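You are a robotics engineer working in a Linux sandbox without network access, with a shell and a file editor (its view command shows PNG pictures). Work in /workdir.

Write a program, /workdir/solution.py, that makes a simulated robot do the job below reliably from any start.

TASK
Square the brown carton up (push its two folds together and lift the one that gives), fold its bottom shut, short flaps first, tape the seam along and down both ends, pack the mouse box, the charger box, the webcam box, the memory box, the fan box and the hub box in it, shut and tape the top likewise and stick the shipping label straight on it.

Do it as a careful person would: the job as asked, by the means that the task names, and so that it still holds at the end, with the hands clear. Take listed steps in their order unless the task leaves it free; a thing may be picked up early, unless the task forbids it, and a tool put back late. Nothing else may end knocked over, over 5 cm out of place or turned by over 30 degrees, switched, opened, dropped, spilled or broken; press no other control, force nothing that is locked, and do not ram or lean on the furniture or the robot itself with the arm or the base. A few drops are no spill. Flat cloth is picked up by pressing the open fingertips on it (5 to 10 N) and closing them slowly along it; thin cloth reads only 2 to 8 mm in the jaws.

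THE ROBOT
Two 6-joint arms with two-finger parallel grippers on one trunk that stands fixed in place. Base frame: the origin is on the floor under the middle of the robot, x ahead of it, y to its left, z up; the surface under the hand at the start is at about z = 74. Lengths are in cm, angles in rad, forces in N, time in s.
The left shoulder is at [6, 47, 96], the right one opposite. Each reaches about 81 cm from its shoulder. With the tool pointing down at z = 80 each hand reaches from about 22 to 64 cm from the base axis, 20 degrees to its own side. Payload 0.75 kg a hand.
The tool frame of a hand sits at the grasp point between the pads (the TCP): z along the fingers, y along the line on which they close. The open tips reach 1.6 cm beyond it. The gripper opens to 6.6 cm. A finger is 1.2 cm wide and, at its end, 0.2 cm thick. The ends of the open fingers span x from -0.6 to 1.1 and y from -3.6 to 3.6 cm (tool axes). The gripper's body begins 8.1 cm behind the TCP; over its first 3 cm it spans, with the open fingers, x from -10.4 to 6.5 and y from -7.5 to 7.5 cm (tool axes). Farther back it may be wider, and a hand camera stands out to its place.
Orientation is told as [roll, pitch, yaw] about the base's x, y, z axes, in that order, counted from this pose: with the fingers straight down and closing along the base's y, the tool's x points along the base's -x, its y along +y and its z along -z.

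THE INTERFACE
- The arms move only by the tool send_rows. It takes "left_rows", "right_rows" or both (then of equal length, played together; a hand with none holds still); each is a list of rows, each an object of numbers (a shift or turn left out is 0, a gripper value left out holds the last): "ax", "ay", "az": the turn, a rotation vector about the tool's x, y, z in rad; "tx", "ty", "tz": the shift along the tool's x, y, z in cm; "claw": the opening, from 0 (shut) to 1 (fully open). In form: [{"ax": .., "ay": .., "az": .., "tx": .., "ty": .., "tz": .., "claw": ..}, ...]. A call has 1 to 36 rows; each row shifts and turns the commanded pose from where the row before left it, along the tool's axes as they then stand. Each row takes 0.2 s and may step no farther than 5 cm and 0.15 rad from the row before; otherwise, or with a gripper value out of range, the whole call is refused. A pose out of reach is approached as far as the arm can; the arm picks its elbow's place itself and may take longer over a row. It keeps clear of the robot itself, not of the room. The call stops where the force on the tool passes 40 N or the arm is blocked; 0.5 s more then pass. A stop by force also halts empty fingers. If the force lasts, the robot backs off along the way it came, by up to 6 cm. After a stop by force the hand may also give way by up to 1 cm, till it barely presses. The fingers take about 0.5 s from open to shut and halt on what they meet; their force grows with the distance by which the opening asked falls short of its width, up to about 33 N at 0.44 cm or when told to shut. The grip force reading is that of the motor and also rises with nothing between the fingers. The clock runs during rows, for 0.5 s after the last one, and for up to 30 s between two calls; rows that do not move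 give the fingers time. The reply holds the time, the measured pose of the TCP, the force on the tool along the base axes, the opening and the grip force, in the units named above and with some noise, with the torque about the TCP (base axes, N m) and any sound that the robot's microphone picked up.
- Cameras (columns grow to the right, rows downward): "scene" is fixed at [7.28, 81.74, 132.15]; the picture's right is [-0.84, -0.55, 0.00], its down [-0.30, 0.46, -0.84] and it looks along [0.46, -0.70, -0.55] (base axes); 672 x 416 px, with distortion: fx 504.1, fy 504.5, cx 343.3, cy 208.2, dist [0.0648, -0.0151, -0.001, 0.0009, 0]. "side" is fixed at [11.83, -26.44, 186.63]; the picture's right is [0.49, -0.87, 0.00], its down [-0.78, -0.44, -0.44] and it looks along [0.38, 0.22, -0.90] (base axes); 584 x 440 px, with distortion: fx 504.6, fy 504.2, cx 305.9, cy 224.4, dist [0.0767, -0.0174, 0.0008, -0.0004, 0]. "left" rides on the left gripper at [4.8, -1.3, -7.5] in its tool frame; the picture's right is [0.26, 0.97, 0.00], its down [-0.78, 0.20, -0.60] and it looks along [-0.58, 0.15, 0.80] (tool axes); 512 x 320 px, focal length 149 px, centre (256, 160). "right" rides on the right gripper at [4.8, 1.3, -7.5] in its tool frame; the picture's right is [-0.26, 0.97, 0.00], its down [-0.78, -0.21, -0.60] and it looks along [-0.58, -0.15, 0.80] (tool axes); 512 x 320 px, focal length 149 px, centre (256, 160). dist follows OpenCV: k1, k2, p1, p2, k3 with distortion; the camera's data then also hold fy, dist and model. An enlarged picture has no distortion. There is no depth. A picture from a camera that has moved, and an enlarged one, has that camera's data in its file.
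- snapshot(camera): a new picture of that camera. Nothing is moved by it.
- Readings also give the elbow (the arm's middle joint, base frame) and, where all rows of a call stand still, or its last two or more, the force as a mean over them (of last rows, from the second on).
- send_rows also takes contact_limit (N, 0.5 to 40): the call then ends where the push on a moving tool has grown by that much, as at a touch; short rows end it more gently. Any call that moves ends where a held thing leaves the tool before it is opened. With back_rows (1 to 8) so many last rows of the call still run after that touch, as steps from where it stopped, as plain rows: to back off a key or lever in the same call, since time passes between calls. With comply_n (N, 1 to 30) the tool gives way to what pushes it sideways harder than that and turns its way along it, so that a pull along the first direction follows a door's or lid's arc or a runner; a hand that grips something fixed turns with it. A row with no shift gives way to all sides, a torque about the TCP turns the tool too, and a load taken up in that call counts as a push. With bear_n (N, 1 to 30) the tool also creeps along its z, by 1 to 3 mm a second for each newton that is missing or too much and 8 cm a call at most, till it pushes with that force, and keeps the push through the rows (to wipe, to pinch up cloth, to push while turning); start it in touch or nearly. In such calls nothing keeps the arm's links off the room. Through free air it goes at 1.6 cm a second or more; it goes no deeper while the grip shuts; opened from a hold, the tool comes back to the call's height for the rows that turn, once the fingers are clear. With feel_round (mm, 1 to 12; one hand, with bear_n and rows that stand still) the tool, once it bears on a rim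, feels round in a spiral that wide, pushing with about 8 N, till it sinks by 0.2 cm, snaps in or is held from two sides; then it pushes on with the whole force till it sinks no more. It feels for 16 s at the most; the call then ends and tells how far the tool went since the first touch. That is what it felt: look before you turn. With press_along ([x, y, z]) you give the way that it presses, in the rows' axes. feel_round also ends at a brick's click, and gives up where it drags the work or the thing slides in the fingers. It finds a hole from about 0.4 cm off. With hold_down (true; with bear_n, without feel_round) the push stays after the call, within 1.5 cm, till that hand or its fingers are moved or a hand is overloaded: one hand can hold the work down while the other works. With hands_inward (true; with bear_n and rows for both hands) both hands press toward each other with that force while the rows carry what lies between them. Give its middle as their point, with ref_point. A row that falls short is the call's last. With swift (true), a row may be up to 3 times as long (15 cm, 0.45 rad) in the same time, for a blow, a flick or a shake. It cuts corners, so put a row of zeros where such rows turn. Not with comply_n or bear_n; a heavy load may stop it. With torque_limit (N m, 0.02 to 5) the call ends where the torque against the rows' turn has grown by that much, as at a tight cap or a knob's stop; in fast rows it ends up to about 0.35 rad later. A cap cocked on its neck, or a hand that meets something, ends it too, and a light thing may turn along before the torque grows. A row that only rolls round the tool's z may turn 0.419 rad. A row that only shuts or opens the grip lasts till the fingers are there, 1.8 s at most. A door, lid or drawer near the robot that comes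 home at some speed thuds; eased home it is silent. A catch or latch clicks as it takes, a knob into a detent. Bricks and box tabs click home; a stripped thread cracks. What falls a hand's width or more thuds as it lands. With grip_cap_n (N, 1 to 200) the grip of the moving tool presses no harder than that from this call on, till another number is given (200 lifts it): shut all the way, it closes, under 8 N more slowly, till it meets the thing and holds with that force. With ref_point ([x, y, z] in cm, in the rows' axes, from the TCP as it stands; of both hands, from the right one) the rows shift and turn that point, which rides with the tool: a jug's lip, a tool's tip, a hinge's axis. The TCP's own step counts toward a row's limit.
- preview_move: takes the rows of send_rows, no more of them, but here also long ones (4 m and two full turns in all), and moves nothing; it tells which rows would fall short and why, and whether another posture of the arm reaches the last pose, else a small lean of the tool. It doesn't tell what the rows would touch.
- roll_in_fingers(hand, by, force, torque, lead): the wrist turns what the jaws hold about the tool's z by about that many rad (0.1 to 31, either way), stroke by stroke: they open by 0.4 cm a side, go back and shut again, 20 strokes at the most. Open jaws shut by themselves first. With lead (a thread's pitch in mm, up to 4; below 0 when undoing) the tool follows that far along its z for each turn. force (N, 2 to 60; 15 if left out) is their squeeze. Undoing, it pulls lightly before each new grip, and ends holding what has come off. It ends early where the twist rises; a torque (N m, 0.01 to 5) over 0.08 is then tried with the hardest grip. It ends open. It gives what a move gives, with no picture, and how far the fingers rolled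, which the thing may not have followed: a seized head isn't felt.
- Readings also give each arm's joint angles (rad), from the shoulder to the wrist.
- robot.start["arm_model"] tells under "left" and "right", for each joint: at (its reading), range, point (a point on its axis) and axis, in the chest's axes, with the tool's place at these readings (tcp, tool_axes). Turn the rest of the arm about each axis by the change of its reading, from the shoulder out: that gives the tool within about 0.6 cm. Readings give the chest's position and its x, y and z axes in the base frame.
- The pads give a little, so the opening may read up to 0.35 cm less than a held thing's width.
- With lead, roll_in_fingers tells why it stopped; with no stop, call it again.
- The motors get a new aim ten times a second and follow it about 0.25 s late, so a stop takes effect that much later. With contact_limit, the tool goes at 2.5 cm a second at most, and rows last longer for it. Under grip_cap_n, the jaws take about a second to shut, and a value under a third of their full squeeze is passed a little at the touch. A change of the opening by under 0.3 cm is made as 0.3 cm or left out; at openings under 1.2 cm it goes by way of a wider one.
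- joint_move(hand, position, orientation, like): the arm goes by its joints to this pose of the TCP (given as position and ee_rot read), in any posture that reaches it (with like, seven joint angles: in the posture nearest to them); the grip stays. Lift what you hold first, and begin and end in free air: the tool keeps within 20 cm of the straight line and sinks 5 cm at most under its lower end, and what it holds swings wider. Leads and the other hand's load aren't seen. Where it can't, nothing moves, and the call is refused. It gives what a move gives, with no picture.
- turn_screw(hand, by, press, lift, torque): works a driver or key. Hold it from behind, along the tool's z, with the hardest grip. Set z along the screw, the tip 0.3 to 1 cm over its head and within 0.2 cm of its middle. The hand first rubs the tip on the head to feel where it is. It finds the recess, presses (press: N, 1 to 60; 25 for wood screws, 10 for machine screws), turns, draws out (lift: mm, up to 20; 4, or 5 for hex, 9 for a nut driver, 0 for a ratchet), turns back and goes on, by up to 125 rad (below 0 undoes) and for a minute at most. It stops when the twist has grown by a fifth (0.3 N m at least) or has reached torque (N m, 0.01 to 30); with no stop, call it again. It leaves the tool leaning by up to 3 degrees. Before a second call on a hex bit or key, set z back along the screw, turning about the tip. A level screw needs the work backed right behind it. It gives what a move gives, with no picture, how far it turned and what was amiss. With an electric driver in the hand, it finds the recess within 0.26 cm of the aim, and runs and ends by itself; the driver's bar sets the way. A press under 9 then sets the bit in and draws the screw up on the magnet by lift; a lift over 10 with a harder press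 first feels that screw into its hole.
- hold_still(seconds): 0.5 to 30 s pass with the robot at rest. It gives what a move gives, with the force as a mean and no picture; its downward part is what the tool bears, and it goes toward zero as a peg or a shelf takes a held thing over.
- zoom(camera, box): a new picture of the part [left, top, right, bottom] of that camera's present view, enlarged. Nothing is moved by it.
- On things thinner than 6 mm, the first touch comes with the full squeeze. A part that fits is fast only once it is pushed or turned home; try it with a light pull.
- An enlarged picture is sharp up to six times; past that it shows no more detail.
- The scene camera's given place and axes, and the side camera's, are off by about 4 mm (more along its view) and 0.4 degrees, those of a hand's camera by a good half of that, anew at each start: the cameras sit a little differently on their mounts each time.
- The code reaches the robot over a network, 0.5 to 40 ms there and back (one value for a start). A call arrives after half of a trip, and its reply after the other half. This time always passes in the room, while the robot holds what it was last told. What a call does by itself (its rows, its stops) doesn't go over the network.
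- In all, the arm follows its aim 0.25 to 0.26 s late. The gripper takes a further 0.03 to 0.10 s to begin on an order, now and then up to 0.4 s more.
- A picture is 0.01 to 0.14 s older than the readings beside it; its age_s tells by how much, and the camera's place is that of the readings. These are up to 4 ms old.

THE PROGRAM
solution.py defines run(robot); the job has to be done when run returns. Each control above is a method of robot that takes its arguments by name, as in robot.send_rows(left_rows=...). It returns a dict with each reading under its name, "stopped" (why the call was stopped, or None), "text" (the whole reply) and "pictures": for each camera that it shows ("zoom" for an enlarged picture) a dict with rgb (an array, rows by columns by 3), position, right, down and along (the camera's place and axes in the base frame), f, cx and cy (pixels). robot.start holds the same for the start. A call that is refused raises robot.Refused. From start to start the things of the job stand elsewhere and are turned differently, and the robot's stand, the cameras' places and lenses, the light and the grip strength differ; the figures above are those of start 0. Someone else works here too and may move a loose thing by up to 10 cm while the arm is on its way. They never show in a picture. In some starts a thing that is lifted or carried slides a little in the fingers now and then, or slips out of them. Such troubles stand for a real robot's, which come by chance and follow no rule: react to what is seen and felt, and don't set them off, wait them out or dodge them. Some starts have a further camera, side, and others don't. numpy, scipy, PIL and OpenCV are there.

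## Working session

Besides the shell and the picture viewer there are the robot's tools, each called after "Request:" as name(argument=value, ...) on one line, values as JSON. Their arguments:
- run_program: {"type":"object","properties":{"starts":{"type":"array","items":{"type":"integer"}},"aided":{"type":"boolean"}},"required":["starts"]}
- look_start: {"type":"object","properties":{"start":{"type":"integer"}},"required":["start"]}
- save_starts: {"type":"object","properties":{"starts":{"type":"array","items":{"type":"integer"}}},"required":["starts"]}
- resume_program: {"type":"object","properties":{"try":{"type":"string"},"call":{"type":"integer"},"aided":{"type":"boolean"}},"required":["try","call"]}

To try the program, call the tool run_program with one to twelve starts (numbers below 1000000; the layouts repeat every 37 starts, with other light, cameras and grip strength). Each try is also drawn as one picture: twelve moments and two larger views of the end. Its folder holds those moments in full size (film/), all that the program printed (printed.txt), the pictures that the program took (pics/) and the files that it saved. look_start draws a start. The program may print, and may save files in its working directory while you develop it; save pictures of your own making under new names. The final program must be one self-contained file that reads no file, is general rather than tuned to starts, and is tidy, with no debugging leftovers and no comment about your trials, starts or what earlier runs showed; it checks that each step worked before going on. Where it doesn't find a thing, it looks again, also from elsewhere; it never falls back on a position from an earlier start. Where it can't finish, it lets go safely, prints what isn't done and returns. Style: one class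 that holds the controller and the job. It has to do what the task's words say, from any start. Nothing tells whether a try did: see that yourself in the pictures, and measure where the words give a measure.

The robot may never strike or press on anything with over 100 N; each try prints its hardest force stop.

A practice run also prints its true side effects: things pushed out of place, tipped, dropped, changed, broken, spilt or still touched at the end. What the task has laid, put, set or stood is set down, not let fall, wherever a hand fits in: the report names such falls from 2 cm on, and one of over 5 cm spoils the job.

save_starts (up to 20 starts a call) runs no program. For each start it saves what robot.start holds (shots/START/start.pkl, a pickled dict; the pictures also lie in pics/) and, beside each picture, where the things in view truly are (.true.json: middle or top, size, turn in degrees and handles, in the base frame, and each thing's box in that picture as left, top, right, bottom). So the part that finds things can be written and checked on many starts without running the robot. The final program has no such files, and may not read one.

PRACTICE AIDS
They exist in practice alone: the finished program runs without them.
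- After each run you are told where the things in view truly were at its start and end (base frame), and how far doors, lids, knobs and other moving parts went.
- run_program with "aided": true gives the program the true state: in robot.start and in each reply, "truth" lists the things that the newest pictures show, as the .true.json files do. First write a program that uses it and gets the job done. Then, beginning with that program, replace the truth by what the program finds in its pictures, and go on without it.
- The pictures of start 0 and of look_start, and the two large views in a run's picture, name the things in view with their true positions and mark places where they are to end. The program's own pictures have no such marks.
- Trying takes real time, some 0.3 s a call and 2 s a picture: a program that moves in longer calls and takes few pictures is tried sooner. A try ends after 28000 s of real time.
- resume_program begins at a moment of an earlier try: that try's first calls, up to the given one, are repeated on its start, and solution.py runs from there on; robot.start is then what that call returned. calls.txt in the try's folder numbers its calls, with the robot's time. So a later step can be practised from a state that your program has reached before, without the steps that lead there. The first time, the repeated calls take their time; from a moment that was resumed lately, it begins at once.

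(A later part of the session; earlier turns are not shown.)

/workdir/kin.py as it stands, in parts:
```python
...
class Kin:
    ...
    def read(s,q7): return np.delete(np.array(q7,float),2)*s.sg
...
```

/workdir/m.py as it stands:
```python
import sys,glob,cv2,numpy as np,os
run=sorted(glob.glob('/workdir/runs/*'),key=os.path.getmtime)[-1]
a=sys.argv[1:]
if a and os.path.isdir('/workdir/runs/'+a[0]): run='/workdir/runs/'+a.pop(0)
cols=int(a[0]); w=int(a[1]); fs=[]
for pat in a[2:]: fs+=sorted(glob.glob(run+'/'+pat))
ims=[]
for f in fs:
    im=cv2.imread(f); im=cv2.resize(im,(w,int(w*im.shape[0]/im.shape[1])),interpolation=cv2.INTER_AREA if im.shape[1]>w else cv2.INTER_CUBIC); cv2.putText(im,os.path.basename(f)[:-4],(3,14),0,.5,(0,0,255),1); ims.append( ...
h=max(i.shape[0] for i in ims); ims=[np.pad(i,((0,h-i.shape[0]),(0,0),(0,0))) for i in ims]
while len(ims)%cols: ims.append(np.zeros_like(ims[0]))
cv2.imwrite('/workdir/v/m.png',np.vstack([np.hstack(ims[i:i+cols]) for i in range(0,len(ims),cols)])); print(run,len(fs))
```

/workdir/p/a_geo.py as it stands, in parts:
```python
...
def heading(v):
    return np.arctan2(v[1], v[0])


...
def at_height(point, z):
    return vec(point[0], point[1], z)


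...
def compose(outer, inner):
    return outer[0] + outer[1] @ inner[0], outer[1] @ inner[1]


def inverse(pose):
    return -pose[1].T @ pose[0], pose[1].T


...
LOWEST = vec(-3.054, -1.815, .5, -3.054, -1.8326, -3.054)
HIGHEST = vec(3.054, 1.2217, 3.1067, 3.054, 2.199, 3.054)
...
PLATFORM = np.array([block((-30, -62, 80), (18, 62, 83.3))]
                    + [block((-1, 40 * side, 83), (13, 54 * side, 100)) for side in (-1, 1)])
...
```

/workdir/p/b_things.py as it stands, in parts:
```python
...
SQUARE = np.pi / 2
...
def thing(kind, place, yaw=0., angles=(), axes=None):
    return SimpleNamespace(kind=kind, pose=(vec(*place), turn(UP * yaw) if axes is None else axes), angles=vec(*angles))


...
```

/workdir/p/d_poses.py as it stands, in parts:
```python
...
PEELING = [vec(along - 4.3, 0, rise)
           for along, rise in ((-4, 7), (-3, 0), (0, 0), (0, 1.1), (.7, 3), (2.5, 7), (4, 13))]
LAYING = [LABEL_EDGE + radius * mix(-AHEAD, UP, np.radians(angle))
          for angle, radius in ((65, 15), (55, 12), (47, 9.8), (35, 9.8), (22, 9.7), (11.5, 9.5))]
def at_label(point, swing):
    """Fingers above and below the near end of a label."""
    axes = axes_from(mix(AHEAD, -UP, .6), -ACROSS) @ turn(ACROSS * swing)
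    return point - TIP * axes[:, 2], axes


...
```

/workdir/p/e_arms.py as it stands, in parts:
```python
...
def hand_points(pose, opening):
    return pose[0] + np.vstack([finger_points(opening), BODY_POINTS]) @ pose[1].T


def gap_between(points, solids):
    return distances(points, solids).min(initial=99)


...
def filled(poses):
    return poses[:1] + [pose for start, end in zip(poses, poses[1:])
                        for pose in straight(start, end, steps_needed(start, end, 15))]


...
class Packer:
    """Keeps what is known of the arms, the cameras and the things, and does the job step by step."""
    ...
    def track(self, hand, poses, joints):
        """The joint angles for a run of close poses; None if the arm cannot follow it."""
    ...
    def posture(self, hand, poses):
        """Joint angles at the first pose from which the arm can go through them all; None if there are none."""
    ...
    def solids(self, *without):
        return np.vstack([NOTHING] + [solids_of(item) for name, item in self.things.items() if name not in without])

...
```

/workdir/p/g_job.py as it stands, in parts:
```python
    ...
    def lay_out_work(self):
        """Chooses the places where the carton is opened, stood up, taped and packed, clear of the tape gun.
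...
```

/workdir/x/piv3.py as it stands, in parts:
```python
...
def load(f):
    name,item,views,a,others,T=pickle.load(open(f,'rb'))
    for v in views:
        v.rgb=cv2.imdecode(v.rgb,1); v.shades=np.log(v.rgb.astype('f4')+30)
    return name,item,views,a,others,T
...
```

View /workdir/runs/127_start400/film.png

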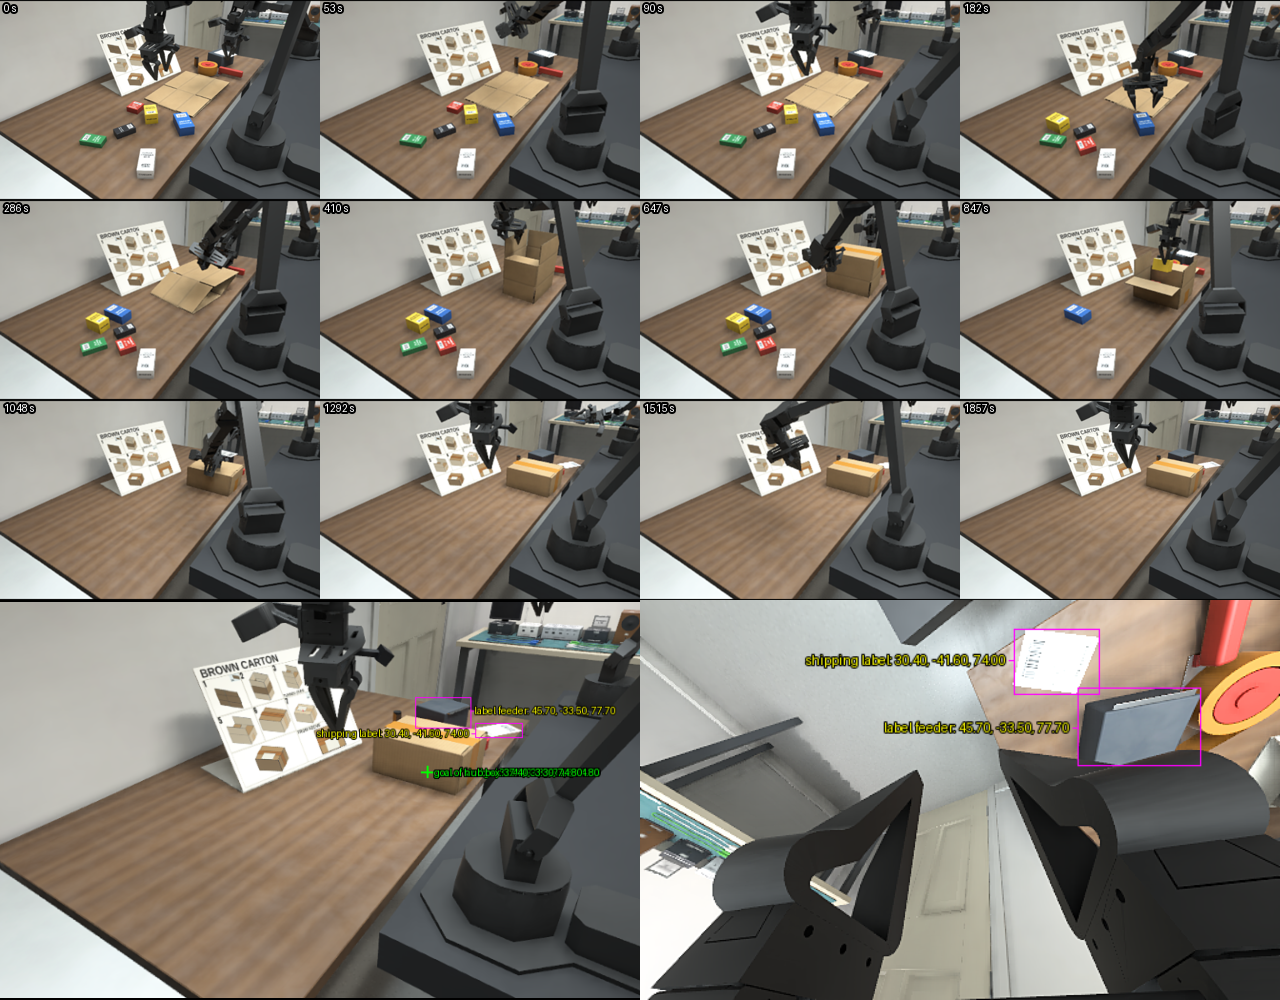

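```bash
cd /workdir && cat pic.py; sed -n 900,935p runs/127_start400/calls.txt | tr '\n' ';'; python3 pic.py 127_start400 866-912
```

```text
"""python3 pic.py RUN CALL... -> montage of the zoom pictures of these calls"""
import sys,glob,os,subprocess
d='/workdir/runs/'+sys.argv[1]
z=[int(l.split()[0]) for l in open(d+'/calls.txt') if l.split()[3].startswith('zoom')]
pics=sorted(glob.glob(d+'/pics/*_zoom.png'),key=lambda f:int(os.path.basename(f).split('_')[0]))
want=[]
for a in sys.argv[2:]:
    lo,_,hi=a.partition('-'); want+=[p for c,p in zip(z,pics) if int(lo)<=c<=int(hi or lo)]
subprocess.run(['python3','/workdir/m.py',sys.argv[1],os.environ.get('C','4'),os.environ.get('W','340')]+['pics/'+os.path.basename(p) for p in want])
900 1220.3 s zoom;901 1220.3 s zoom;902 1220.4 s zoom;903 1221.5 s hold_still;904 1221.5 s zoom;905 1227.3 s send_rows;906 1228.3 s hold_still;907 1228.3 s zoom;908 1235.8 s send_rows;909 1236.8 s hold_still;910 1236.8 s zoom;911 1242.0 s send_rows;912 1243.0 s hold_still;913 1243.0 s zoom;914 1247.4 s send_rows;915 1248.4 s hold_still;916 1248.5 s zoom;917 1253.8 s send_rows;918 1254.9 s hold_still;919 1254.9 s zoom;920 1258.0 s send_rows;921 1259.3 s joint_move;922 1262.0 s send_rows;923 1263.0 s hold_still;924 1263.0 s zoom;925 1265.0 s send_rows;926 1266.3 s joint_move;927 1269.6 s send_rows;928 1270.6 s hold_still;929 1270.6 s zoom;930 1276.2 s send_rows;931 1277.2 s hold_still;932 1277.2 s zoom;933 1284.7 s send_rows;934 1285.7 s hold_still;935 1285.7 s zoom;/workdir/runs/127_start400 21
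```

```bash
cd /workdir && cat p/f_look.py; cat tail.py
```

```text
    # ------------------------------------------------------------ looking

    def picture(self, camera, box):
        joints = self.joints(camera) if camera in HANDS else None
        hidden = np.vstack([PLATFORM] + [grown(self.arm_solids(hand), .3) for hand in HANDS])
        view = view_of(camera, self.robot.zoom(camera=camera, box=box)['pictures']['zoom'], joints, hidden)
        view.pose = camera_pose(view, self.error[camera])
        view.wood = wood_in(view, grown(self.solids(), 1), self.wood[camera])
        return view

    def look(self, point, radius, hands=(), fixed=True):
        """Enlarged pictures of what is round the point, from these hands and from the fixed cameras."""
        views = []
        for camera, picture in self.cameras.items():
            if camera in hands or fixed and camera not in HANDS:
                eye, axes = compose(self.at(camera), self.mount[camera]) if camera in HANDS else self.mount[camera]
                local, size = (point - eye) @ axes, vec(*picture['rgb'].shape[1::-1])
                scale = picture['f'] / max(local[2], 1)
                middle, half = local[:2] * scale + (picture['cx'], picture['cy']), radius * scale * vec(1.3, 1)
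                low, high = np.clip([middle - half, middle + half], 0, size)
                if local[2] > 1 and (high - low).min() > 12:
                    views.append(self.picture(camera, np.r_[low, high].astype(int).tolist()))
        return views

    def look_around(self):
        """Pictures of the whole table, from the fixed cameras and from many postures of the free hands."""
        free = [hand for hand in HANDS if not self.arm[hand].held]
        self.park(*free)
        views = [view for point in ((48, 38, 76), (62, 3, 82), (48, -36, 76)) for view in self.look(vec(*point), 24)]
        for hand in free:
            for joints in CALIBRATION_POSTURES * MIRROR[hand]:
                if gap_between(hand_points(self.tool(hand, joints), FULL_OPENING), self.solids()) > 4:
                    self.travel(hand, joints)
                    self.wait(.5)
                    views.append(self.picture(hand, [76, 0, 436, 225]))
            self.park(hand)
        return views

    def peer(self, hand, eyes, point, radius):
        """Pictures of the point from the first of these places that the hand's camera can reach, if there is one."""
        obstacles = self.obstacles(hand)
        for eye, roll in itertools.product(eyes, np.radians((0, 30, -30, 60, -60, 90, -90, 120, -120, 150, -150, 180))):
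            axes = axes_from(point - eye, np.cross(point - eye, UP)) @ turn(UP * roll) @ turn(-.35 * AHEAD)
            pose = compose((eye, axes), inverse(self.mount[hand]))
            joints = backward(hand, pose, self.error[hand], margin=.1)
            if joints is not None and gap_between(hand_points(pose, FULL_OPENING), obstacles) > 2:
                self.travel(hand, joints, FULL_OPENING)
                return self.look(point, radius, [hand], fixed=False)
        return []

    def spot(self, name, item, views, half=None, loose=(), slack=0.):
        """The thing as the views show it, near its place or in a field round that; None if they do not."""
        axes = np.abs(item.pose[1].T)
        freedom = np.r_[axes @ ON_TABLE[:3], axes @ ON_TABLE[3:], [.1 * (i in loose) for i in range(len(item.angles))]]
        match = best_match(item, views, self.solids(name), np.maximum(freedom, .2) if upset(item) else freedom, half)
        if not match:
            return None
        needed = .8 if name == 'carton' else 1.12 if upset(item) else .85 if apart(match.pose, item.pose) < 2 else .97
        return match if match.rating + slack > needed else None

    def spot_fallen(self, name, views, half):
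        """The thing however it has come to lie: on the table, or on or in the carton."""
        carton = solids_of(self.things['carton'])

        def supported(match):
            on_table = corners(solids_of(match))[..., 2].min() < TABLE + .5
            return on_table == (gap_between(at_height(match.pose[0], TABLE + .4)[None], carton) > .5)

        matches = filter(None, (self.spot(name, guess, views, half) for guess in falls(self.things[name])))
        return max(filter(supported, matches), key=lambda match: match.rating - .06 * upset(match), default=None)

    def find(self, name, hands=(), loose=()):
        """Looks where a thing is expected, then round about, then from many places."""
        item = self.things[name]
        ends = corners(solids_of(item)).reshape(-1, 3)
        middle, radius = ends.mean(0), norm(np.ptp(ends, axis=0)) * .45 + 3
        match = (self.spot(name, item, self.look(middle, radius, hands), None, loose)
                 or self.spot(name, item, self.look(middle, radius + 12, hands), (13, 13), loose))
        if not match and name in BOXES:
            match = self.spot_fallen(name, self.look_around(), (35, 60))
        elif not match:
            views = self.look_around()
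            matches = (self.spot(name, guess, views, (35, 60), loose) for guess in shearings(item))
            match = max(filter(None, matches), key=lambda match: match.rating, default=None)
        if not match:
            raise RuntimeError(f'the {name} is not to be seen')
        self.things[name] = thing(match.kind, match.pose[0], 0, match.angles, match.pose[1])
        if upset(match):
            raise RuntimeError(f'the {name} box does not lie flat')
        for hand, arm in self.arm.items():
            if arm.held == name:
                self.hold(hand, name, arm.load)
        return self.things[name]

    def find_fallen(self, name, hand):
        """Looks for a thing that has slipped out of the hand."""
        self.things[name] = falls(self.things[name])[0]
        views = self.look(self.things[name].pose[0], 20, [hand], fixed=False)
        self.park(hand)
        match = self.spot_fallen(name, views + self.look(self.things[name].pose[0], 20), (14, 14))
        if match:
            self.things[name] = thing(name, match.pose[0], axes=match.pose[1])

    def hover(self, name, runs, opening=None):
        """Brings the hands to the first of their poses at a thing, and makes sure that it is there."""
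        for _ in range(4):
            before = self.things[name].pose
            for hand, poses in runs.items():
                self.approach(hand, poses, before, opening)
            after = self.find(name, list(runs)).pose
            if apart(before, after) < 2:
                return after
        raise RuntimeError(f'the {name} does not stay in place')

    def close_in(self, hand, name, grasp, opening, height):
        """Brings the open fingers close above their place on a thing, and makes sure that it is still there."""
        for _ in range(3):
            frame = self.hover(name, {hand: [shifted(grasp, (height + 4) * UP), grasp]}, opening)
            self.move({hand: [shifted(grasp, height * UP)]}, 10, frame)
            self.settle(hand)
            if apart(frame, self.find(name, [hand]).pose) < .6:
                return frame
        raise RuntimeError(f'the {name} does not stay in place')

    def gauge(self, hand, freedom):
        """Looks how the held thing sits in the fingers, between which it may have slid or pivoted."""
        arm = self.arm[hand]
        item, others = self.things[arm.held], self.solids(arm.held)
        radius = norm(np.ptp(corners(solids_of(item)).reshape(-1, 3), axis=0)) / 2 + 3
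        views = self.look(item.pose[0], radius, [hand])
        images = [evidence(view, item, others) for view in views]

        def pivoted(angle):
            place, axes = compose(self.at(hand), compose((0 * UP, turn(ACROSS * angle)), arm.grasp))
            match = fit(thing(item.kind, place, axes=axes), views, others, freedom, (2., 1., .5))
            colour = search(match, views, images, 0, [0])[1]
            match.rating = match.quality + colour / 2 - (0 if angle == 0 else .14 if colour > .35 else 9)
            return match

        match = max(map(pivoted, .09 * np.arange(-5, 6)), key=lambda match: match.rating)
        if match.quality > .5:
            item.pose = match.pose
            self.hold(hand, arm.held, arm.load)

    def learn_table(self, views, solids):
        """Learns the colour that the wood has in each camera, and where it gives way to the white table on the left."""
        for camera in self.cameras:
            colours = [table_colours(view, solids) for view in views if view.camera == camera]
            self.wood[camera] = np.median(np.vstack([255 * WOOD] + colours), 0)
        for view in views:
            view.wood = wood_in(view, solids, self.wood[view.camera])
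        images = [balanced(view)[1] for view in views]
        for strip in grid(vec(50, 58, TABLE), 18, 16, 1):
            self.wood_end = strip[0, 1]
            saturation = np.concatenate([sample(image, project(view, strip)[None])[0][in_sight(view, strip, solids)]
                                         for view, image in zip(views, images)])
            if np.sum(saturation < .16) > .7 * len(saturation):
                break

    def survey(self):
        """Calibrates arms and cameras against each other, and finds the things."""
        for hand in HANDS:
            self.sync(hand)
        self.things = {}
        views = self.look_around()
        rays = matched_rays(views)
        if adjust(views, self.error, rays, (.08, .04, .02, .01, .005, .003)) < 100:
            raise RuntimeError('the cameras share too little to be calibrated')

        def locate(name, guess, half):
            match = self.spot(name, guess, views, half, slack=.2)
            if not match:
                raise RuntimeError(f'the {name} is not to be seen')
            self.things[name] = match

        flat = thing('lying', (40, 8, TABLE), -SQUARE, (np.radians(88), 0, 0, 0, 0))
        self.learn_table(views, grown(solids_of(flat), 4))
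        locate('carton', flat, (22, 25))
        self.learn_table(views, grown(self.solids(), 1))
        locate('gun', thing('gun', (44, -32, TABLE + REST_HEIGHT['gun'])), (20, 28))
        locate('feeder', thing('feeder', (52, -46, TABLE + REST_HEIGHT['feeder'])), (26, 24))
        for name in 'mouse', 'webcam', 'memory', 'fan', 'charger', 'hub':
            guess = thing(name, (52, self.wood_end / 2 - 14, TABLE + BOXES[name][2] / 2))
            locate(name, guess, (24, self.wood_end / 2 + 10))
        for _ in range(2):
            adjust(views, self.error, rays, (.003, .002), list(self.things.values()))
            for name, item in self.things.items():
                self.things[name] = fit(item, views, self.solids(name), np.r_[ON_TABLE, 0 * item.angles], (.6, .4))
        self.things = {name: thing(item.kind, item.pose[0], 0, item.angles, item.pose[1])
                       for name, item in self.things.items()}
        self.lay_out_work()



# ======================= DEV TAIL
import pickle, sys, time, traceback, re, os
np.set_printoptions(precision=2, suppress=True, linewidth=190)
LOG = open('log.txt', 'w', buffering=1)
JL = open('joints.txt', 'w', buffering=1)
def log(*a): print(*a, file=LOG)
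def caller():
    f = sys._getframe(2); out = []
    while f and len(out) < 3:
        n = f.f_code.co_name
        if n not in ('move', 'play', 'find', 'spot', 'move_gun', 'wrapped', 'run', 'work', '<lambda>', 'call', 'attempt'): out.append('%s:%d' % (n, f.f_lineno))
        if n == 'wrapped': break
        f = f.f_back
    return ' '.join(out)
class Proxy:
    def __init__(s, r): s.r = r; s.n = 0; s.start = r.start; s.Refused = r.Refused; s.T = {}; s.t = 0; s.fresh = {}
    def __getattr__(s, k):
        def call(**kw):
            try: out = getattr(s.r, k)(**kw)
            except s.Refused as e: log('  REFUSED', k, str(e)[:200]); raise
            s.n += 1; s.t = out.get('t', s.t)
            for t in out.get('truth') or []: s.T[t['name']] = t; s.fresh[t['name']] = s.n
            for l in out['text'].split('\n'):
                if 'heard' in l or 'out of reach' in l: log('   ', s.n, l[:160])
            if out.get('stopped'): log('  STOPPED', s.n, out['stopped'])
            return out
        return call
def truth_of(P, name, item):
    T = P.robot.T; ok = lambda n: n in T and P.robot.fresh[n] > P.robot.n - 6
    def d(c, yaw, per):
        return 'err %s %.1f' % (item.pose[0] - c, np.degrees(wrap(heading(item.pose[1][:, 0]) - np.radians(yaw), per)))
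    if name in BOXES and ok(name + ' box'):
        t = T[name + ' box']; return d(t['centre'], t['yaw'], SQUARE) + ' tilt %s' % t.get('tilt')
    if name == 'gun' and ok('red tape gun'): t = T['red tape gun']; return d(t['centre'], t['yaw'], 2 * np.pi) + ' tilt %s' % t.get('tilt')
    if name in ('feeder', 'label') and ok('shipping label'): t = T['shipping label']; return d(t['centre'], t['yaw'], SQUARE)
    if name == 'carton':
        s = ''
        if ok('brown carton'):
            t = T['brown carton']; s = 'T %s %s' % (t['centre'], t['yaw'])
            if item.kind == 'lying': s = d(t['centre'], t['yaw'], SQUARE)
            else:
                c = [compose(item.pose, (k * HALF_WIDTH * mix(ACROSS, AHEAD, item.angles[0]) + k * .15 * ACROSS, np.eye(3)))[0] for k in (1, -1)]
                c = min(c, key=lambda c: norm(c - t['centre'])); s = 'err %s %.1f' % (c - t['centre'], np.degrees(wrap(heading(item.pose[1][:, 0]) - np.radians(t['yaw']), SQUARE)))
        return s + ' ' + ' '.join('%s%s=%.0f' % (n.split()[2][0] + n.split()[2][1], n.split()[3][0], t['now']) for n, t in sorted(T.items()) if 'now' in t and 'carton' in n and ok(n))
    return ''
def overlay(views, items, name):
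    ims = []
    for v in views[:8]:
        im = v.rgb[..., ::-1].copy()
        for it in items:
            e = world_edges(it); m = edge_marks(v, e, solids_of(it), .5)
            for a, b in project(v, e[m.index]) if m else (): cv2.line(im, tuple((a * 16).astype(int).tolist()), tuple(((a + .6 * (b - a)) * 16).astype(int).tolist()), (255, 0, 255), 1, cv2.LINE_AA, 4)
        ims.append(cv2.resize(im, (int(330 * im.shape[1] / im.shape[0]), 330), interpolation=cv2.INTER_AREA))
    if ims: cv2.imwrite(name + '.jpg', np.hstack(ims))
def show(item): return '%s %s yaw %.1f%s' % (item.kind, item.pose[0], np.degrees(heading(item.pose[1][:, 0])), ' %s' % np.degrees(item.angles).round() if len(item.angles) else '')
def keep(views):
    return [SimpleNamespace(**{**vars(v), 'shades': None, 'rgb': cv2.imencode('.jpg', v.rgb, [1, 97])[1]}) for v in views]
def bare(it): return thing(it.kind, it.pose[0], 0, it.angles, it.pose[1])
def dump(s, f): pickle.dump(({**{k: v for k, v in vars(s).items() if k not in ('robot', 'last') and not callable(v)}, 'things': {n: bare(t) for n, t in s.things.items()}}, s.robot.n), open(f, 'wb'))
class Dev(Packer):
    def spot(s, name, item, views, *a, **k):
        global best_match
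        real, got = best_match, []
        def spy(*a, **k): got.append(real(*a, **k)); return got[-1]
        best_match = spy
        try: m = super().spot(name, item, views, *a, **k)
        finally: best_match = real
        g = m or got[-1]; tag = 'f%04d_%s' % (s.robot.n, name)
        if g:
            log('  ', s.robot.n, 'spot' if m else 'MISS', name, show(g), 'q%.2f c%.2f' % (g.quality, getattr(g, 'colour', 0)), 'moved %.1f' % norm(g.pose[0] - item.pose[0]), '|', truth_of(s, name, g), '|', caller())
            if len(views) < 9: overlay(views, [g], tag)
        else: log('  ', s.robot.n, 'NOTHING', name)
        if (len(views) < 9 or not m) and OPT.get('keep'): pickle.dump((name, bare(item), keep(views), a, s.solids(name), s.robot.T), open(tag + '.pkl', 'wb'))
        return m
    def look(s, *a, **k):
        s.last = super().look(*a, **k); return s.last
    def gauge(s, hand, *a, **k):
        name = s.arm[hand].held; before = s.arm[hand].grasp; it = s.things[name]; old = thing(it.kind, it.pose[0], 0, it.angles, it.pose[1])
        out = super().gauge(hand, *a, **k); g = s.arm[hand].grasp; tag = 'f%04d_held' % s.robot.n
        log('  ', s.robot.n, 'gauge', name, 'slid', before[1].T @ (g[0] - before[0]), np.degrees(turn_of(before[1].T @ g[1])).round(1), 'w %.2f' % s.width(hand), '|', truth_of(s, name, s.things[name]), '|', caller())
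        overlay(s.last, [s.things[name]], tag)
        if OPT.get('keep'): pickle.dump((name, old, keep(s.last), a, s.solids(name), s.robot.T), open(tag + '.pkl', 'wb'))
        return out
    def check_tape(s):
        views = []; look = s.look
        s.look = lambda *a, **k: (views.append(look(*a, **k)), views[-1])[1]
        def tracer(frame, ev, arg):
            if frame.f_code.co_name != 'check_tape': return None
            if ev == 'return' and 'excess' in frame.f_locals: log('   tape', frame.f_locals['excess'])
            return tracer
        sys.settrace(tracer)
        try: super().check_tape()
        finally:
            sys.settrace(None); del s.look
            if len(views) > 1: overlay(sum(views, []), [], 'f%04d_tape' % s.robot.n)
    def play(s, paths, *a, **k):
        try: return super().play(paths, *a, **k)
        finally:
            for h in paths: a = s.arm[h]; JL.write(' '.join([str(s.robot.n), h, sys._getframe(1).f_code.co_name, str(a.load)] + ['%.5f' % x for x in np.r_[a.wish, s.joints(h), a.way, a.bias]]) + '\n')
            if OPT.get('v', 1): log('    .', s.robot.n, 't%.0f' % s.robot.t, ' '.join('%s %s lag%s F%s w%.2f%s' % (h[0], s.at(h)[0].round(1), s.lag(h).round(1), np.round(s.reading[h + '_force']), s.width(h), ' T%.2f h%.1f' % (s.reading[h + '_torque'][1], s.roller_height()) if s.arm[h].held == 'gun' else '') for h in paths), caller())
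            if OPT.get('film') and s.robot.n >= OPT['film'] and sys._getframe(1).f_code.co_name != 'settle':
                n = s.robot.n; overlay(Packer.look(s, np.mean([s.at(h)[0] for h in paths], 0), OPT.get('rad', 12)), [], 'f%04d_film' % n); s.robot.n = n
            if s.robot.n >= OPT.get('stop', 1e9): raise SystemExit
    def recover(s):
        if OPT.get('tries') == 0: raise SystemExit
        s.last = None
        log('RECOVER', s.robot.n)
        try: return super().recover()
        except Exception as e:
            dump(s, 'e%d.pkl' % s.robot.n); log('ERROR rec', s.robot.n, repr(e), ['%s:%d' % (x.name, x.lineno) for x in traceback.extract_tb(e.__traceback__)[1:] if x.name not in ('play', 'spot')]); raise
    def steps(s):
        def wrap_step(i, title, step):
            def wrapped():
                s.last = None
                if i not in s.saved: dump(s, 's%d.pkl' % i)
                s.saved.append(i)
                log('STEP', i, title, 'wood_end %s y0 %.0f' % (s.wood_end, s.flat_place[0][1]) if i == 1 else '', 'call', s.robot.n, 't %.0f' % s.robot.t, 'real %.0f' % (time.time() - T0))
                try: return step()
                except Exception as e:
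                    dump(s, 'e%d.pkl' % s.robot.n); log('ERROR', i, s.robot.n, repr(e), ['%s:%d' % (x.name, x.lineno) for x in traceback.extract_tb(e.__traceback__)[1:] if x.name not in ('play', 'spot')]); raise
            return title, wrapped
        return [wrap_step(i, *st) for i, st in enumerate(super().steps())][OPT.get('from', 0):OPT.get('to', 99)]
T0 = time.time()
def run(robot):
    P = Proxy(robot)
    if 'state' in OPT:
        p = Dev.__new__(Dev); d, P.n = pickle.load(open(OPT['state'], 'rb')); p.gun_home = p.carton_home = None; vars(p).update(d); p.robot = P; p.resumed = True
    else:
        if OPT.get('noside'): P.start = {**P.start, 'pictures': {k: v for k, v in P.start['pictures'].items() if k != 'side'}}
        p = Dev(P)
    p.saved = []
    try:
        if 'pre' in OPT: exec(open('/workdir/x/%s.py' % OPT['pre']).read(), {**globals(), 's': p})
        p.work()
    except SystemExit: log('stopped as asked')
    except Exception as e: log('ABORT', traceback.format_exc()[-900:] if not isinstance(e, RuntimeError) else e)
    log('END call', P.n, 't %.0f' % P.t, 'real %.0f' % (time.time() - T0))
```

View /workdir/v/m.png

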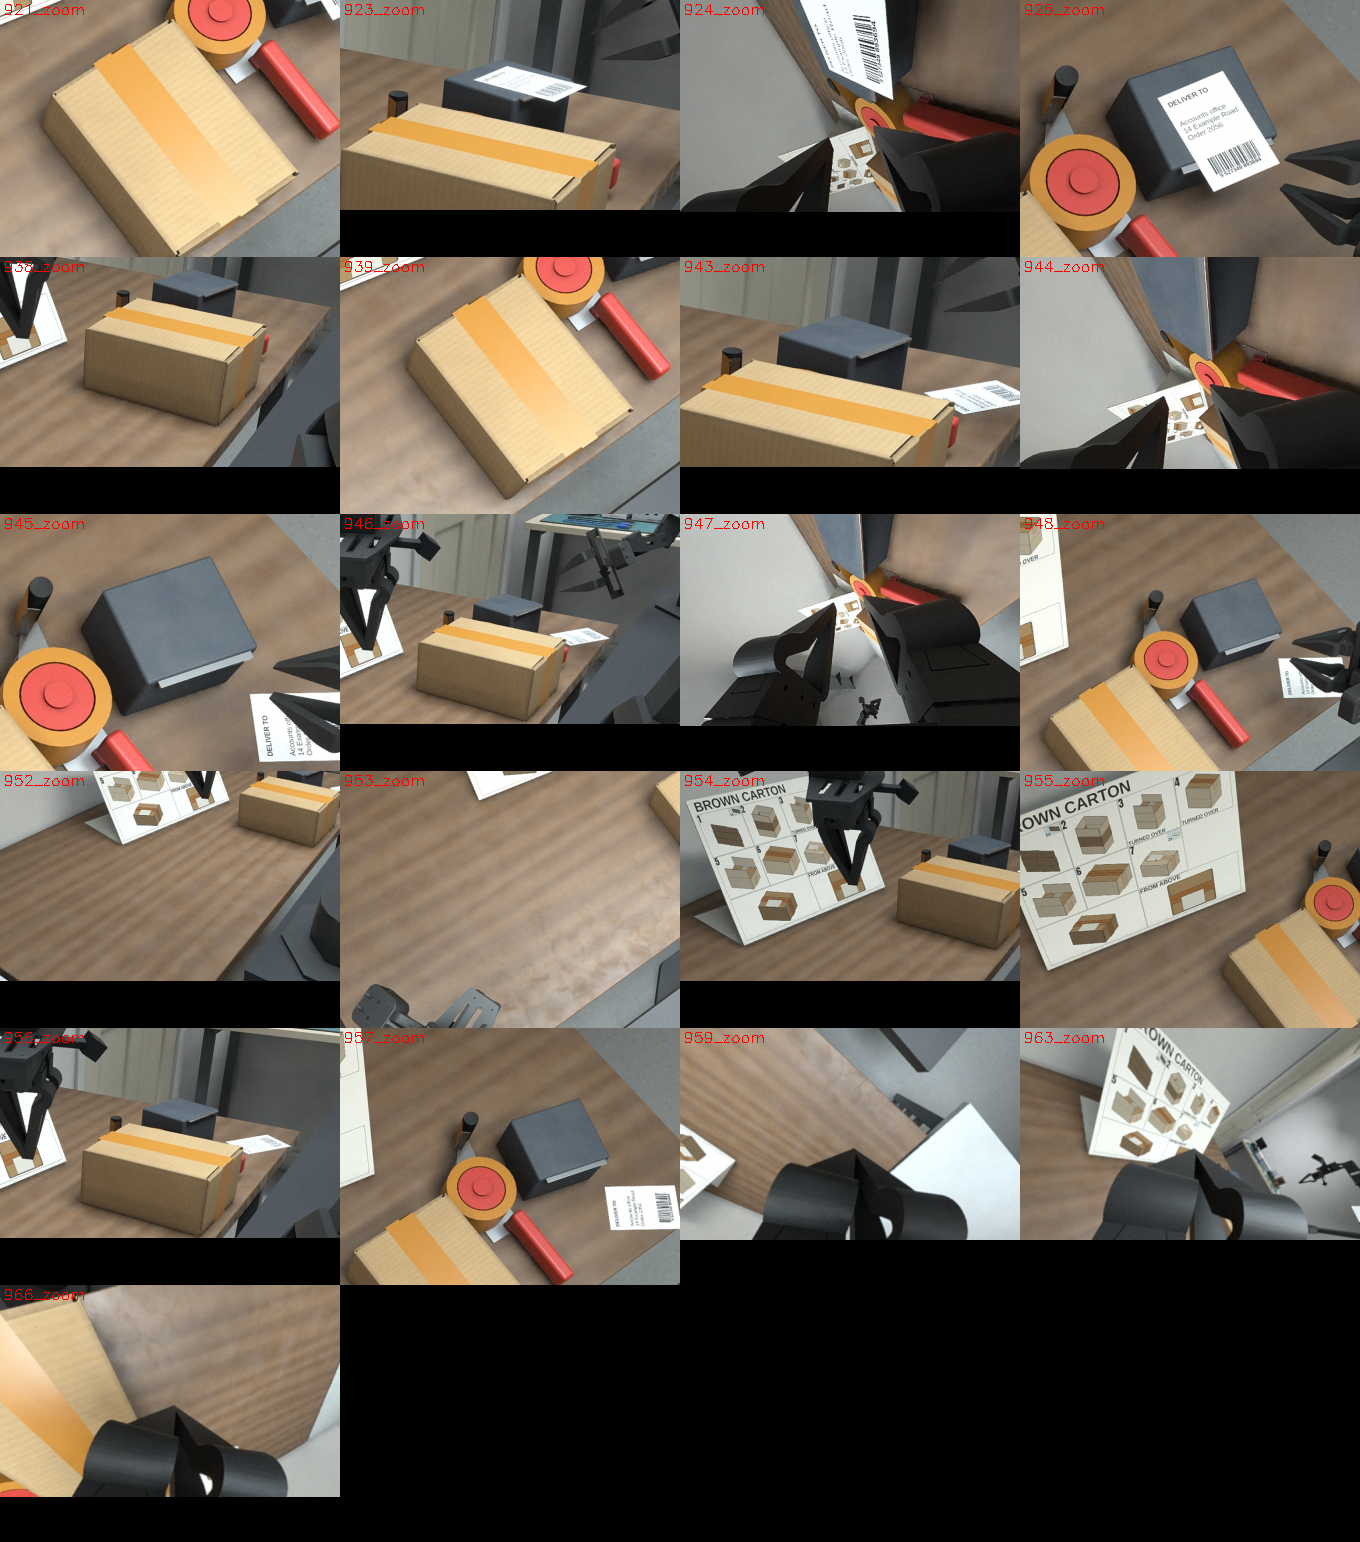

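View /workdir/v/ver_a.png

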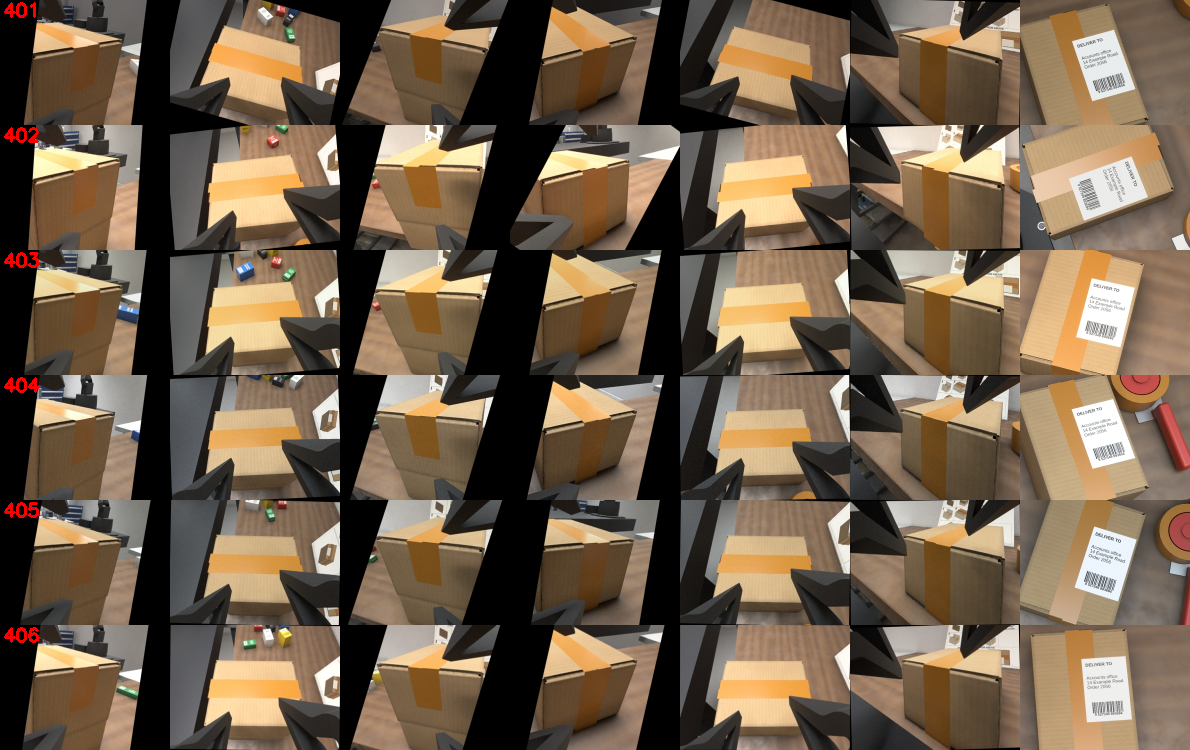

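View /workdir/v/ver_b.png

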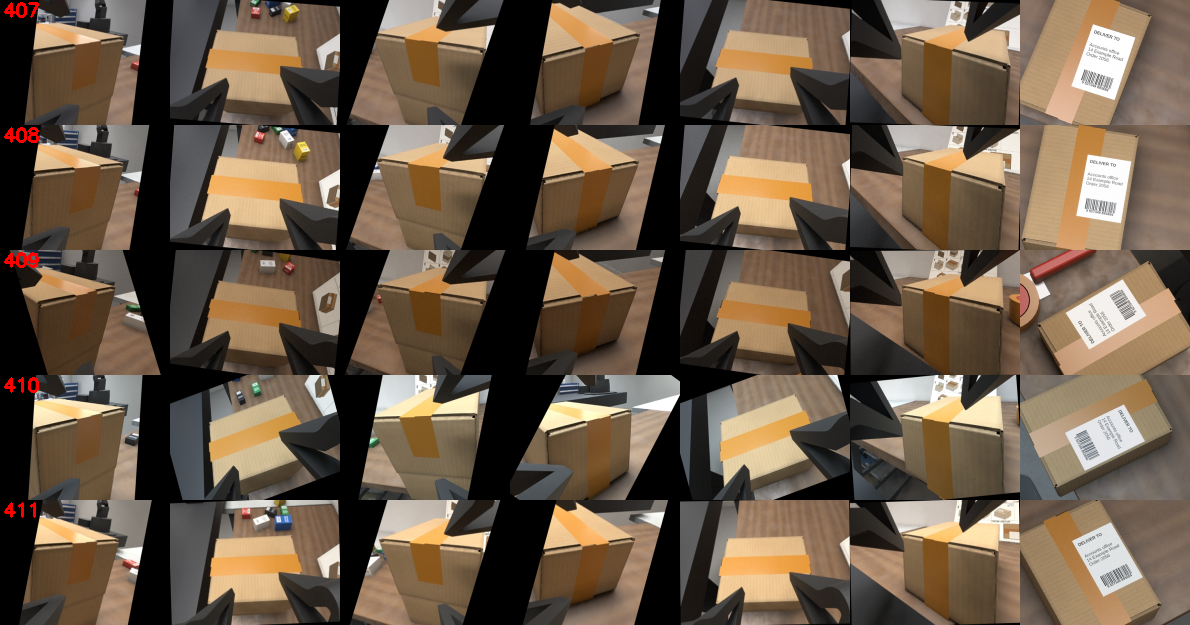

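```bash
cd /workdir && sed -n 135,229p p/a_geo.py; cat > x/peel.py <<'EOF'
import glob,pickle,sys
exec(''.join(open(f).read() for f in sorted(glob.glob('/workdir/p/[a-z]_*.py'))))
np.set_printoptions(precision=2,suppress=True,linewidth=170)
LAY=pickle.load(open('st/layouts.pkl','rb'))
class R: pass
r=R(); r.start=pickle.load(open('/workdir/shots/0/start.pkl','rb'))
s=Packer(r)
for n in map(int,sys.argv[1:]):
    s.things=dict(LAY[n]); s.wood_end=62; s.lay_out_work()
    s.things={'feeder':s.things['feeder'],'gun':thing('gun',s.gun_home[0],axes=s.gun_home[1]),'carton':thing('crate',at_height(s.tape_place,79.2),0,(0,SQUARE,SQUARE,SQUARE,SQUARE))}
    feeder=s.things['feeder'].pose; onward=compose(inverse(feeder),s.things['carton'].pose)
    print(n,feeder[0],np.degrees(heading(feeder[1][:,0])))
    for swing in (-.75,-.5,-.25,0,.25,.5,.75):
        run=[compose(feeder,p) for p in [at_label(p,swing) for p in PEELING]+[compose(onward,at_label(p,swing)) for p in LAYING]]
        room=gap_between(hand_points(run[1],3),np.vstack([PLATFORM,s.solids('feeder')]))
        j=s.posture(RIGHT,run)
        if j is None: print(' ',swing,'room %.1f'%room,'none'); continue
        P=np.array(s.track(RIGHT,filled(run),j))
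        print(' ',swing,'room %.1f'%room,'q5min %.2f'%np.abs(P[:,4]).min(),'margin',np.minimum(P-LOWEST,HIGHEST-P).min(0),'q4',P[[0,4,8,12,-1],3],'q5',P[[0,4,8,12,-1],4])
EOF
python3 x/peel.py 30 0 36 29
```

```text
def distances(points, solids):
    """How far each point lies outside each solid."""
    beyond = np.abs((points - solids[:, :1]) @ solids[:, 2:].transpose(0, 2, 1)) - solids[:, 1:2]
    return norm(np.maximum(beyond, 0)) + np.minimum(beyond.max(-1), 0)


def crossings(eye, points, solids, reach=1.):
    """For each solid, whether the line of sight to each point meets it within this share of the way."""
    axes = solids[:, 2:].transpose(0, 2, 1)
    start, way = (eye - solids[:, :1]) @ axes, (points - eye) @ axes + 1e-9
    first, second = (-solids[:, 1:2] - start) / way, (solids[:, 1:2] - start) / way
    enter, leave = np.minimum(first, second).max(-1), np.maximum(first, second).min(-1)
    return (enter < leave) & (enter > 0) & (enter < reach)


def crossed(eye, points, solids, reach=1.):
    return crossings(eye, points, solids, reach).any(0)


def lattice(solids, step):
    """Points all through the solids."""
    points = []
    for solid in solids:
        steps = [np.linspace(-half, half, int(np.ceil(2 * half / step)) + 1) for half in solid[1]]
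        points.append(solid[0] + np.array(list(itertools.product(*steps))) @ solid[2:])
    return np.vstack(points)


# ---------------------------------------------------------------- the arms
# Joints are counted as on the right arm. An arm's error holds the offsets of its six joints, the
# shift and the turn of its base, and the shift and the turn of its camera.

SHOULDER = {hand: vec(6, 47 * SIDE[hand], 96) for hand in HANDS}
MIRROR = {LEFT: vec(-1, 1, 1, -1, 1, -1), RIGHT: np.ones(6)}
UPPER_ARM, ELBOW_OFFSET, FOREARM, WRIST_TO_TOOL = np.hypot(30, 5.955), np.arctan2(5.955, 30), 30., 19.97
LOWEST = vec(-3.054, -1.815, .5, -3.054, -1.8326, -3.054)
HIGHEST = vec(3.054, 1.2217, 3.1067, 3.054, 2.199, 3.054)
FLANGE = np.array([[0., 0, 1], [0, 1, 0], [-1, 0, 0]])
NO_ERROR = np.zeros(18)
PARK = vec(-.3, -.4, 1.95, 0, 1.6, 0)


def forward(hand, joints, error=NO_ERROR):
    """The tool's pose, the places of elbow and wrist, and the joints' axes."""
    q = joints + error[:6]
    base = turn(error[9:12]) @ turn(UP * q[0])
    shoulder = SHOULDER[hand] + error[6:9]
    elbow = shoulder + UPPER_ARM * base @ mix(UP, AHEAD, q[1] + ELBOW_OFFSET)
    forearm = base @ turn(ACROSS * (q[1] + q[2] - np.pi / 2))
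    wrist = elbow + FOREARM * forearm[:, 0]
    rolled = forearm @ turn(AHEAD * q[3])
    end = rolled @ turn(ACROSS * q[4]) @ turn(AHEAD * q[5])
    axes = base[:, 2], base[:, 1], base[:, 1], forearm[:, 0], rolled[:, 1], end[:, 0]
    return (wrist + WRIST_TO_TOOL * end[:, 0], end @ FLANGE), elbow, wrist, np.array(axes)


def backward(hand, pose, error, near=None, margin=.03):
    """The joints for a pose, in the posture nearest to the given joints; None if it is out of reach."""
    base = turn(error[9:12])
    wrist = base.T @ (pose[0] - WRIST_TO_TOOL * pose[1][:, 2] - SHOULDER[hand] - error[6:9])
    span = norm(wrist)
    if not 5 < span < UPPER_ARM + FOREARM - .15:
        return None
    lean = np.arctan2(norm(wrist[:2]), wrist[2])
    upper = lean - np.arccos((UPPER_ARM ** 2 + span ** 2 - FOREARM ** 2) / (2 * UPPER_ARM * span)) - ELBOW_OFFSET
    lower = lean + np.arccos((FOREARM ** 2 + span ** 2 - UPPER_ARM ** 2) / (2 * FOREARM * span))
    end = (base @ turn(UP * heading(wrist)) @ turn(ACROSS * (lower - np.pi / 2))).T @ pose[1] @ FLANGE.T
    roll, pitch = np.arctan2(end[1, 0], -end[2, 0]), np.arccos(np.clip(end[0, 0], -1, 1))
    spin = np.arctan2(end[0, 1], end[0, 2])
    postures = [vec(heading(wrist), upper, lower - upper, *rest) - error[:6]
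                for rest in ((roll, pitch, spin), (wrap(roll + np.pi), -pitch, wrap(spin + np.pi)))]
    joints = postures[0]
    if near is not None:
        for posture in postures:
            posture[3::2] = near[3::2] + wrap(posture[3::2] - near[3::2])
        joints = min(postures, key=lambda posture: np.abs(posture - near).sum())
    return joints if (joints > LOWEST + margin).all() and (joints < HIGHEST - margin).all() else None


def sag_and_friction(hand, joints, load):
    """How far the soft joints hang from their aim, and how far they trail it."""
    (tool, axes), elbow, wrist, spins = forward(hand, joints)
    pivots = np.array([SHOULDER[hand], SHOULDER[hand], elbow, wrist, wrist, wrist])

    def levers(point):
        return (np.cross(UP, point - pivots) * spins).sum(1) / 30

    gripper = levers(wrist + 8 * axes[:, 2])
    weight = gripper[1] + levers(wrist)[1] + .7 * levers(elbow)[1]
    sag = np.radians([0, .2 + .31 * weight, .35, 2.2 * gripper[3], .9 * gripper[4], 0])
    friction = np.radians([.22, .48 + .15 * weight, .48, .27, .3, .22])
    return sag + load * levers(tool) * vec(0, 1, 1, 3, 3, 0) * .0015, friction


30 [ 43.2 -32.7  81.5] -16.0
  -0.75 room 1.7 q5min 0.26 margin [2.04 0.76 0.24 2.34 0.56 1.65] q4 [-0.15 -0.22 -0.37 -0.71  0.24] q5 [-0.85 -1.23 -0.91 -0.54 -0.71]
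  -0.5 room 1.7 q5min 0.29 margin [1.89 0.87 0.3  0.19 1.16 1.17] q4 [-2.48 -2.8  -2.86 -2.76 -2.21] q5 [0.68 1.01 0.71 0.29 0.63]
  -0.25 room 3.4 q5min 0.51 margin [1.79 0.85 0.44 0.8  1.31 1.5 ] q4 [-1.79 -2.2  -2.12 -1.69 -1.62] q5 [0.77 0.87 0.69 0.51 0.76]
  0 room 3.3 q5min 0.82 margin [1.74 0.74 0.61 1.34 1.13 1.86] q4 [-1.38 -1.67 -1.59 -1.35 -1.27] q5 [0.96 0.9  0.84 0.83 0.99]
  0.25 room 1.7 q5min 1.04 margin [1.72 0.61 0.81 1.72 0.82 2.13] q4 [-1.13 -1.3  -1.27 -1.17 -1.07] q5 [1.17 1.05 1.06 1.11 1.26]
  0.5 room 0.2 q5min 1.25 margin [1.73 0.44 0.7  1.96 0.52 2.3 ] q4 [-0.97 -1.06 -1.08 -1.07 -0.96] q5 [1.39 1.26 1.29 1.38 1.55]
  0.75 room -0.1 q5min 1.48 margin [1.76 0.24 0.33 2.02 0.22 2.41] q4 [-0.87 -0.91 -0.96 -1.   -0.92] q5 [1.61 1.49 1.53 1.63 1.86]
0 [ 47.  -50.6  81.5] 7.0
  -0.75 room 8.7 q5min 0.26 margin [2.08 0.65 0.62 1.12 0.54 1.78] q4 [-1.93 -1.8  -1.85 -1.84  0.18] q5 [-1.29 -1.21 -1.24 -1.23 -0.73]
  -0.5 room 7.5 q5min 0.17 margin [1.92 0.78 0.59 1.27 0.77 0.58] q4 [-1.75 -1.53 -1.66 -1.73  0.86] q5 [-1.07 -1.01 -0.99 -0.94 -0.64]
  -0.25 room 4.4 none
  0 room 4.2 none
  0.25 room 4.6 q5min 0.21 margin [1.73 0.65 0.29 0.94 0.49 0.08] q4 [0.15 0.14 0.28 1.08 2.05] q5 [-0.49 -0.84 -0.46 -0.28 -1.23]
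  0.5 room 5.1 q5min 0.58 margin [1.74 0.49 0.33 0.62 0.56 1.84] q4 [-2.19 -2.42 -2.25 -1.82 -0.97] q5 [0.75 0.98 0.76 0.58 1.51]
  0.75 room 2.8 q5min 0.93 margin [1.77 0.31 0.44 1.09 0.27 2.  ] q4 [-1.79 -1.96 -1.8  -1.53 -0.91] q5 [1.03 1.08 0.97 1.01 1.8 ]
36 [ 67.1 -38.8  81.5] 2.0
  -0.75 room 0.8 q5min 0.26 margin [2.08 0.44 0.69 1.29 0.9  1.78] q4 [-1.53 -1.44 -1.58 -1.76  0.18] q5 [-0.92 -0.92 -0.9  -0.91 -0.73]
  -0.5 room 0.9 q5min 0.14 margin [1.92 0.55 0.78 1.29 1.16 0.58] q4 [-1.3  -1.14 -1.39 -1.77  0.86] q5 [-0.62 -0.66 -0.59 -0.59 -0.64]
  -0.25 room 1.1 none
  0 room 1.1 q5min 0.12 margin [1.75 0.63 1.04 0.26 1.15 1.71] q4 [-2.54 -2.76 -2.21 -1.11 -1.3 ] q5 [0.25 0.34 0.15 0.18 0.97]
  0.25 room 0.5 q5min 0.46 margin [1.73 0.59 1.08 0.99 0.85 2.3 ] q4 [-1.79 -2.03 -1.72 -1.23 -1.09] q5 [0.51 0.54 0.47 0.49 1.23]
  0.5 room 0.4 q5min 0.79 margin [1.74 0.49 0.82 1.39 0.56 2.58] q4 [-1.52 -1.65 -1.49 -1.26 -0.97] q5 [0.82 0.8  0.79 0.82 1.51]
  0.75 room 0.3 q5min 1.08 margin [1.77 0.31 0.5  1.61 0.27 2.75] q4 [-1.38 -1.44 -1.36 -1.26 -0.91] q5 [1.12 1.09 1.1  1.14 1.8 ]
29 [ 37.5 -44.7  81.5] -14.999999999999998
  -0.75 room -4.4 q5min 0.26 margin [2.08 0.68 0.09 1.55 0.57 1.58] q4 [-1.43 -1.12 -1.22 -1.51  0.18] q5 [-1.1  -1.25 -1.08 -0.95 -0.73]
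  -0.5 room -4.9 none
  -0.25 room -4.9 none
  0 room -0.9 q5min 0.58 margin [1.75 0.79 0.14 0.84 1.15 1.42] q4 [-1.5  -2.13 -2.02 -1.48 -1.3 ] q5 [0.89 0.99 0.75 0.58 0.97]
  0.25 room -0.7 q5min 0.93 margin [1.73 0.65 0.32 1.38 0.85 1.75] q4 [-1.24 -1.61 -1.55 -1.32 -1.09] q5 [1.09 0.98 0.94 0.94 1.23]
  0.5 room -0.4 q5min 1.09 margin [1.74 0.49 0.5  1.73 0.56 1.99] q4 [-1.06 -1.27 -1.27 -1.19 -0.97] q5 [1.25 1.1  1.13 1.21 1.51]
  0.75 room 1.4 q5min 1.26 margin [1.77 0.31 0.5  1.96 0.27 2.15] q4 [-0.93 -1.05 -1.09 -1.09 -0.91] q5 [1.42 1.26 1.33 1.44 1.8 ]
```

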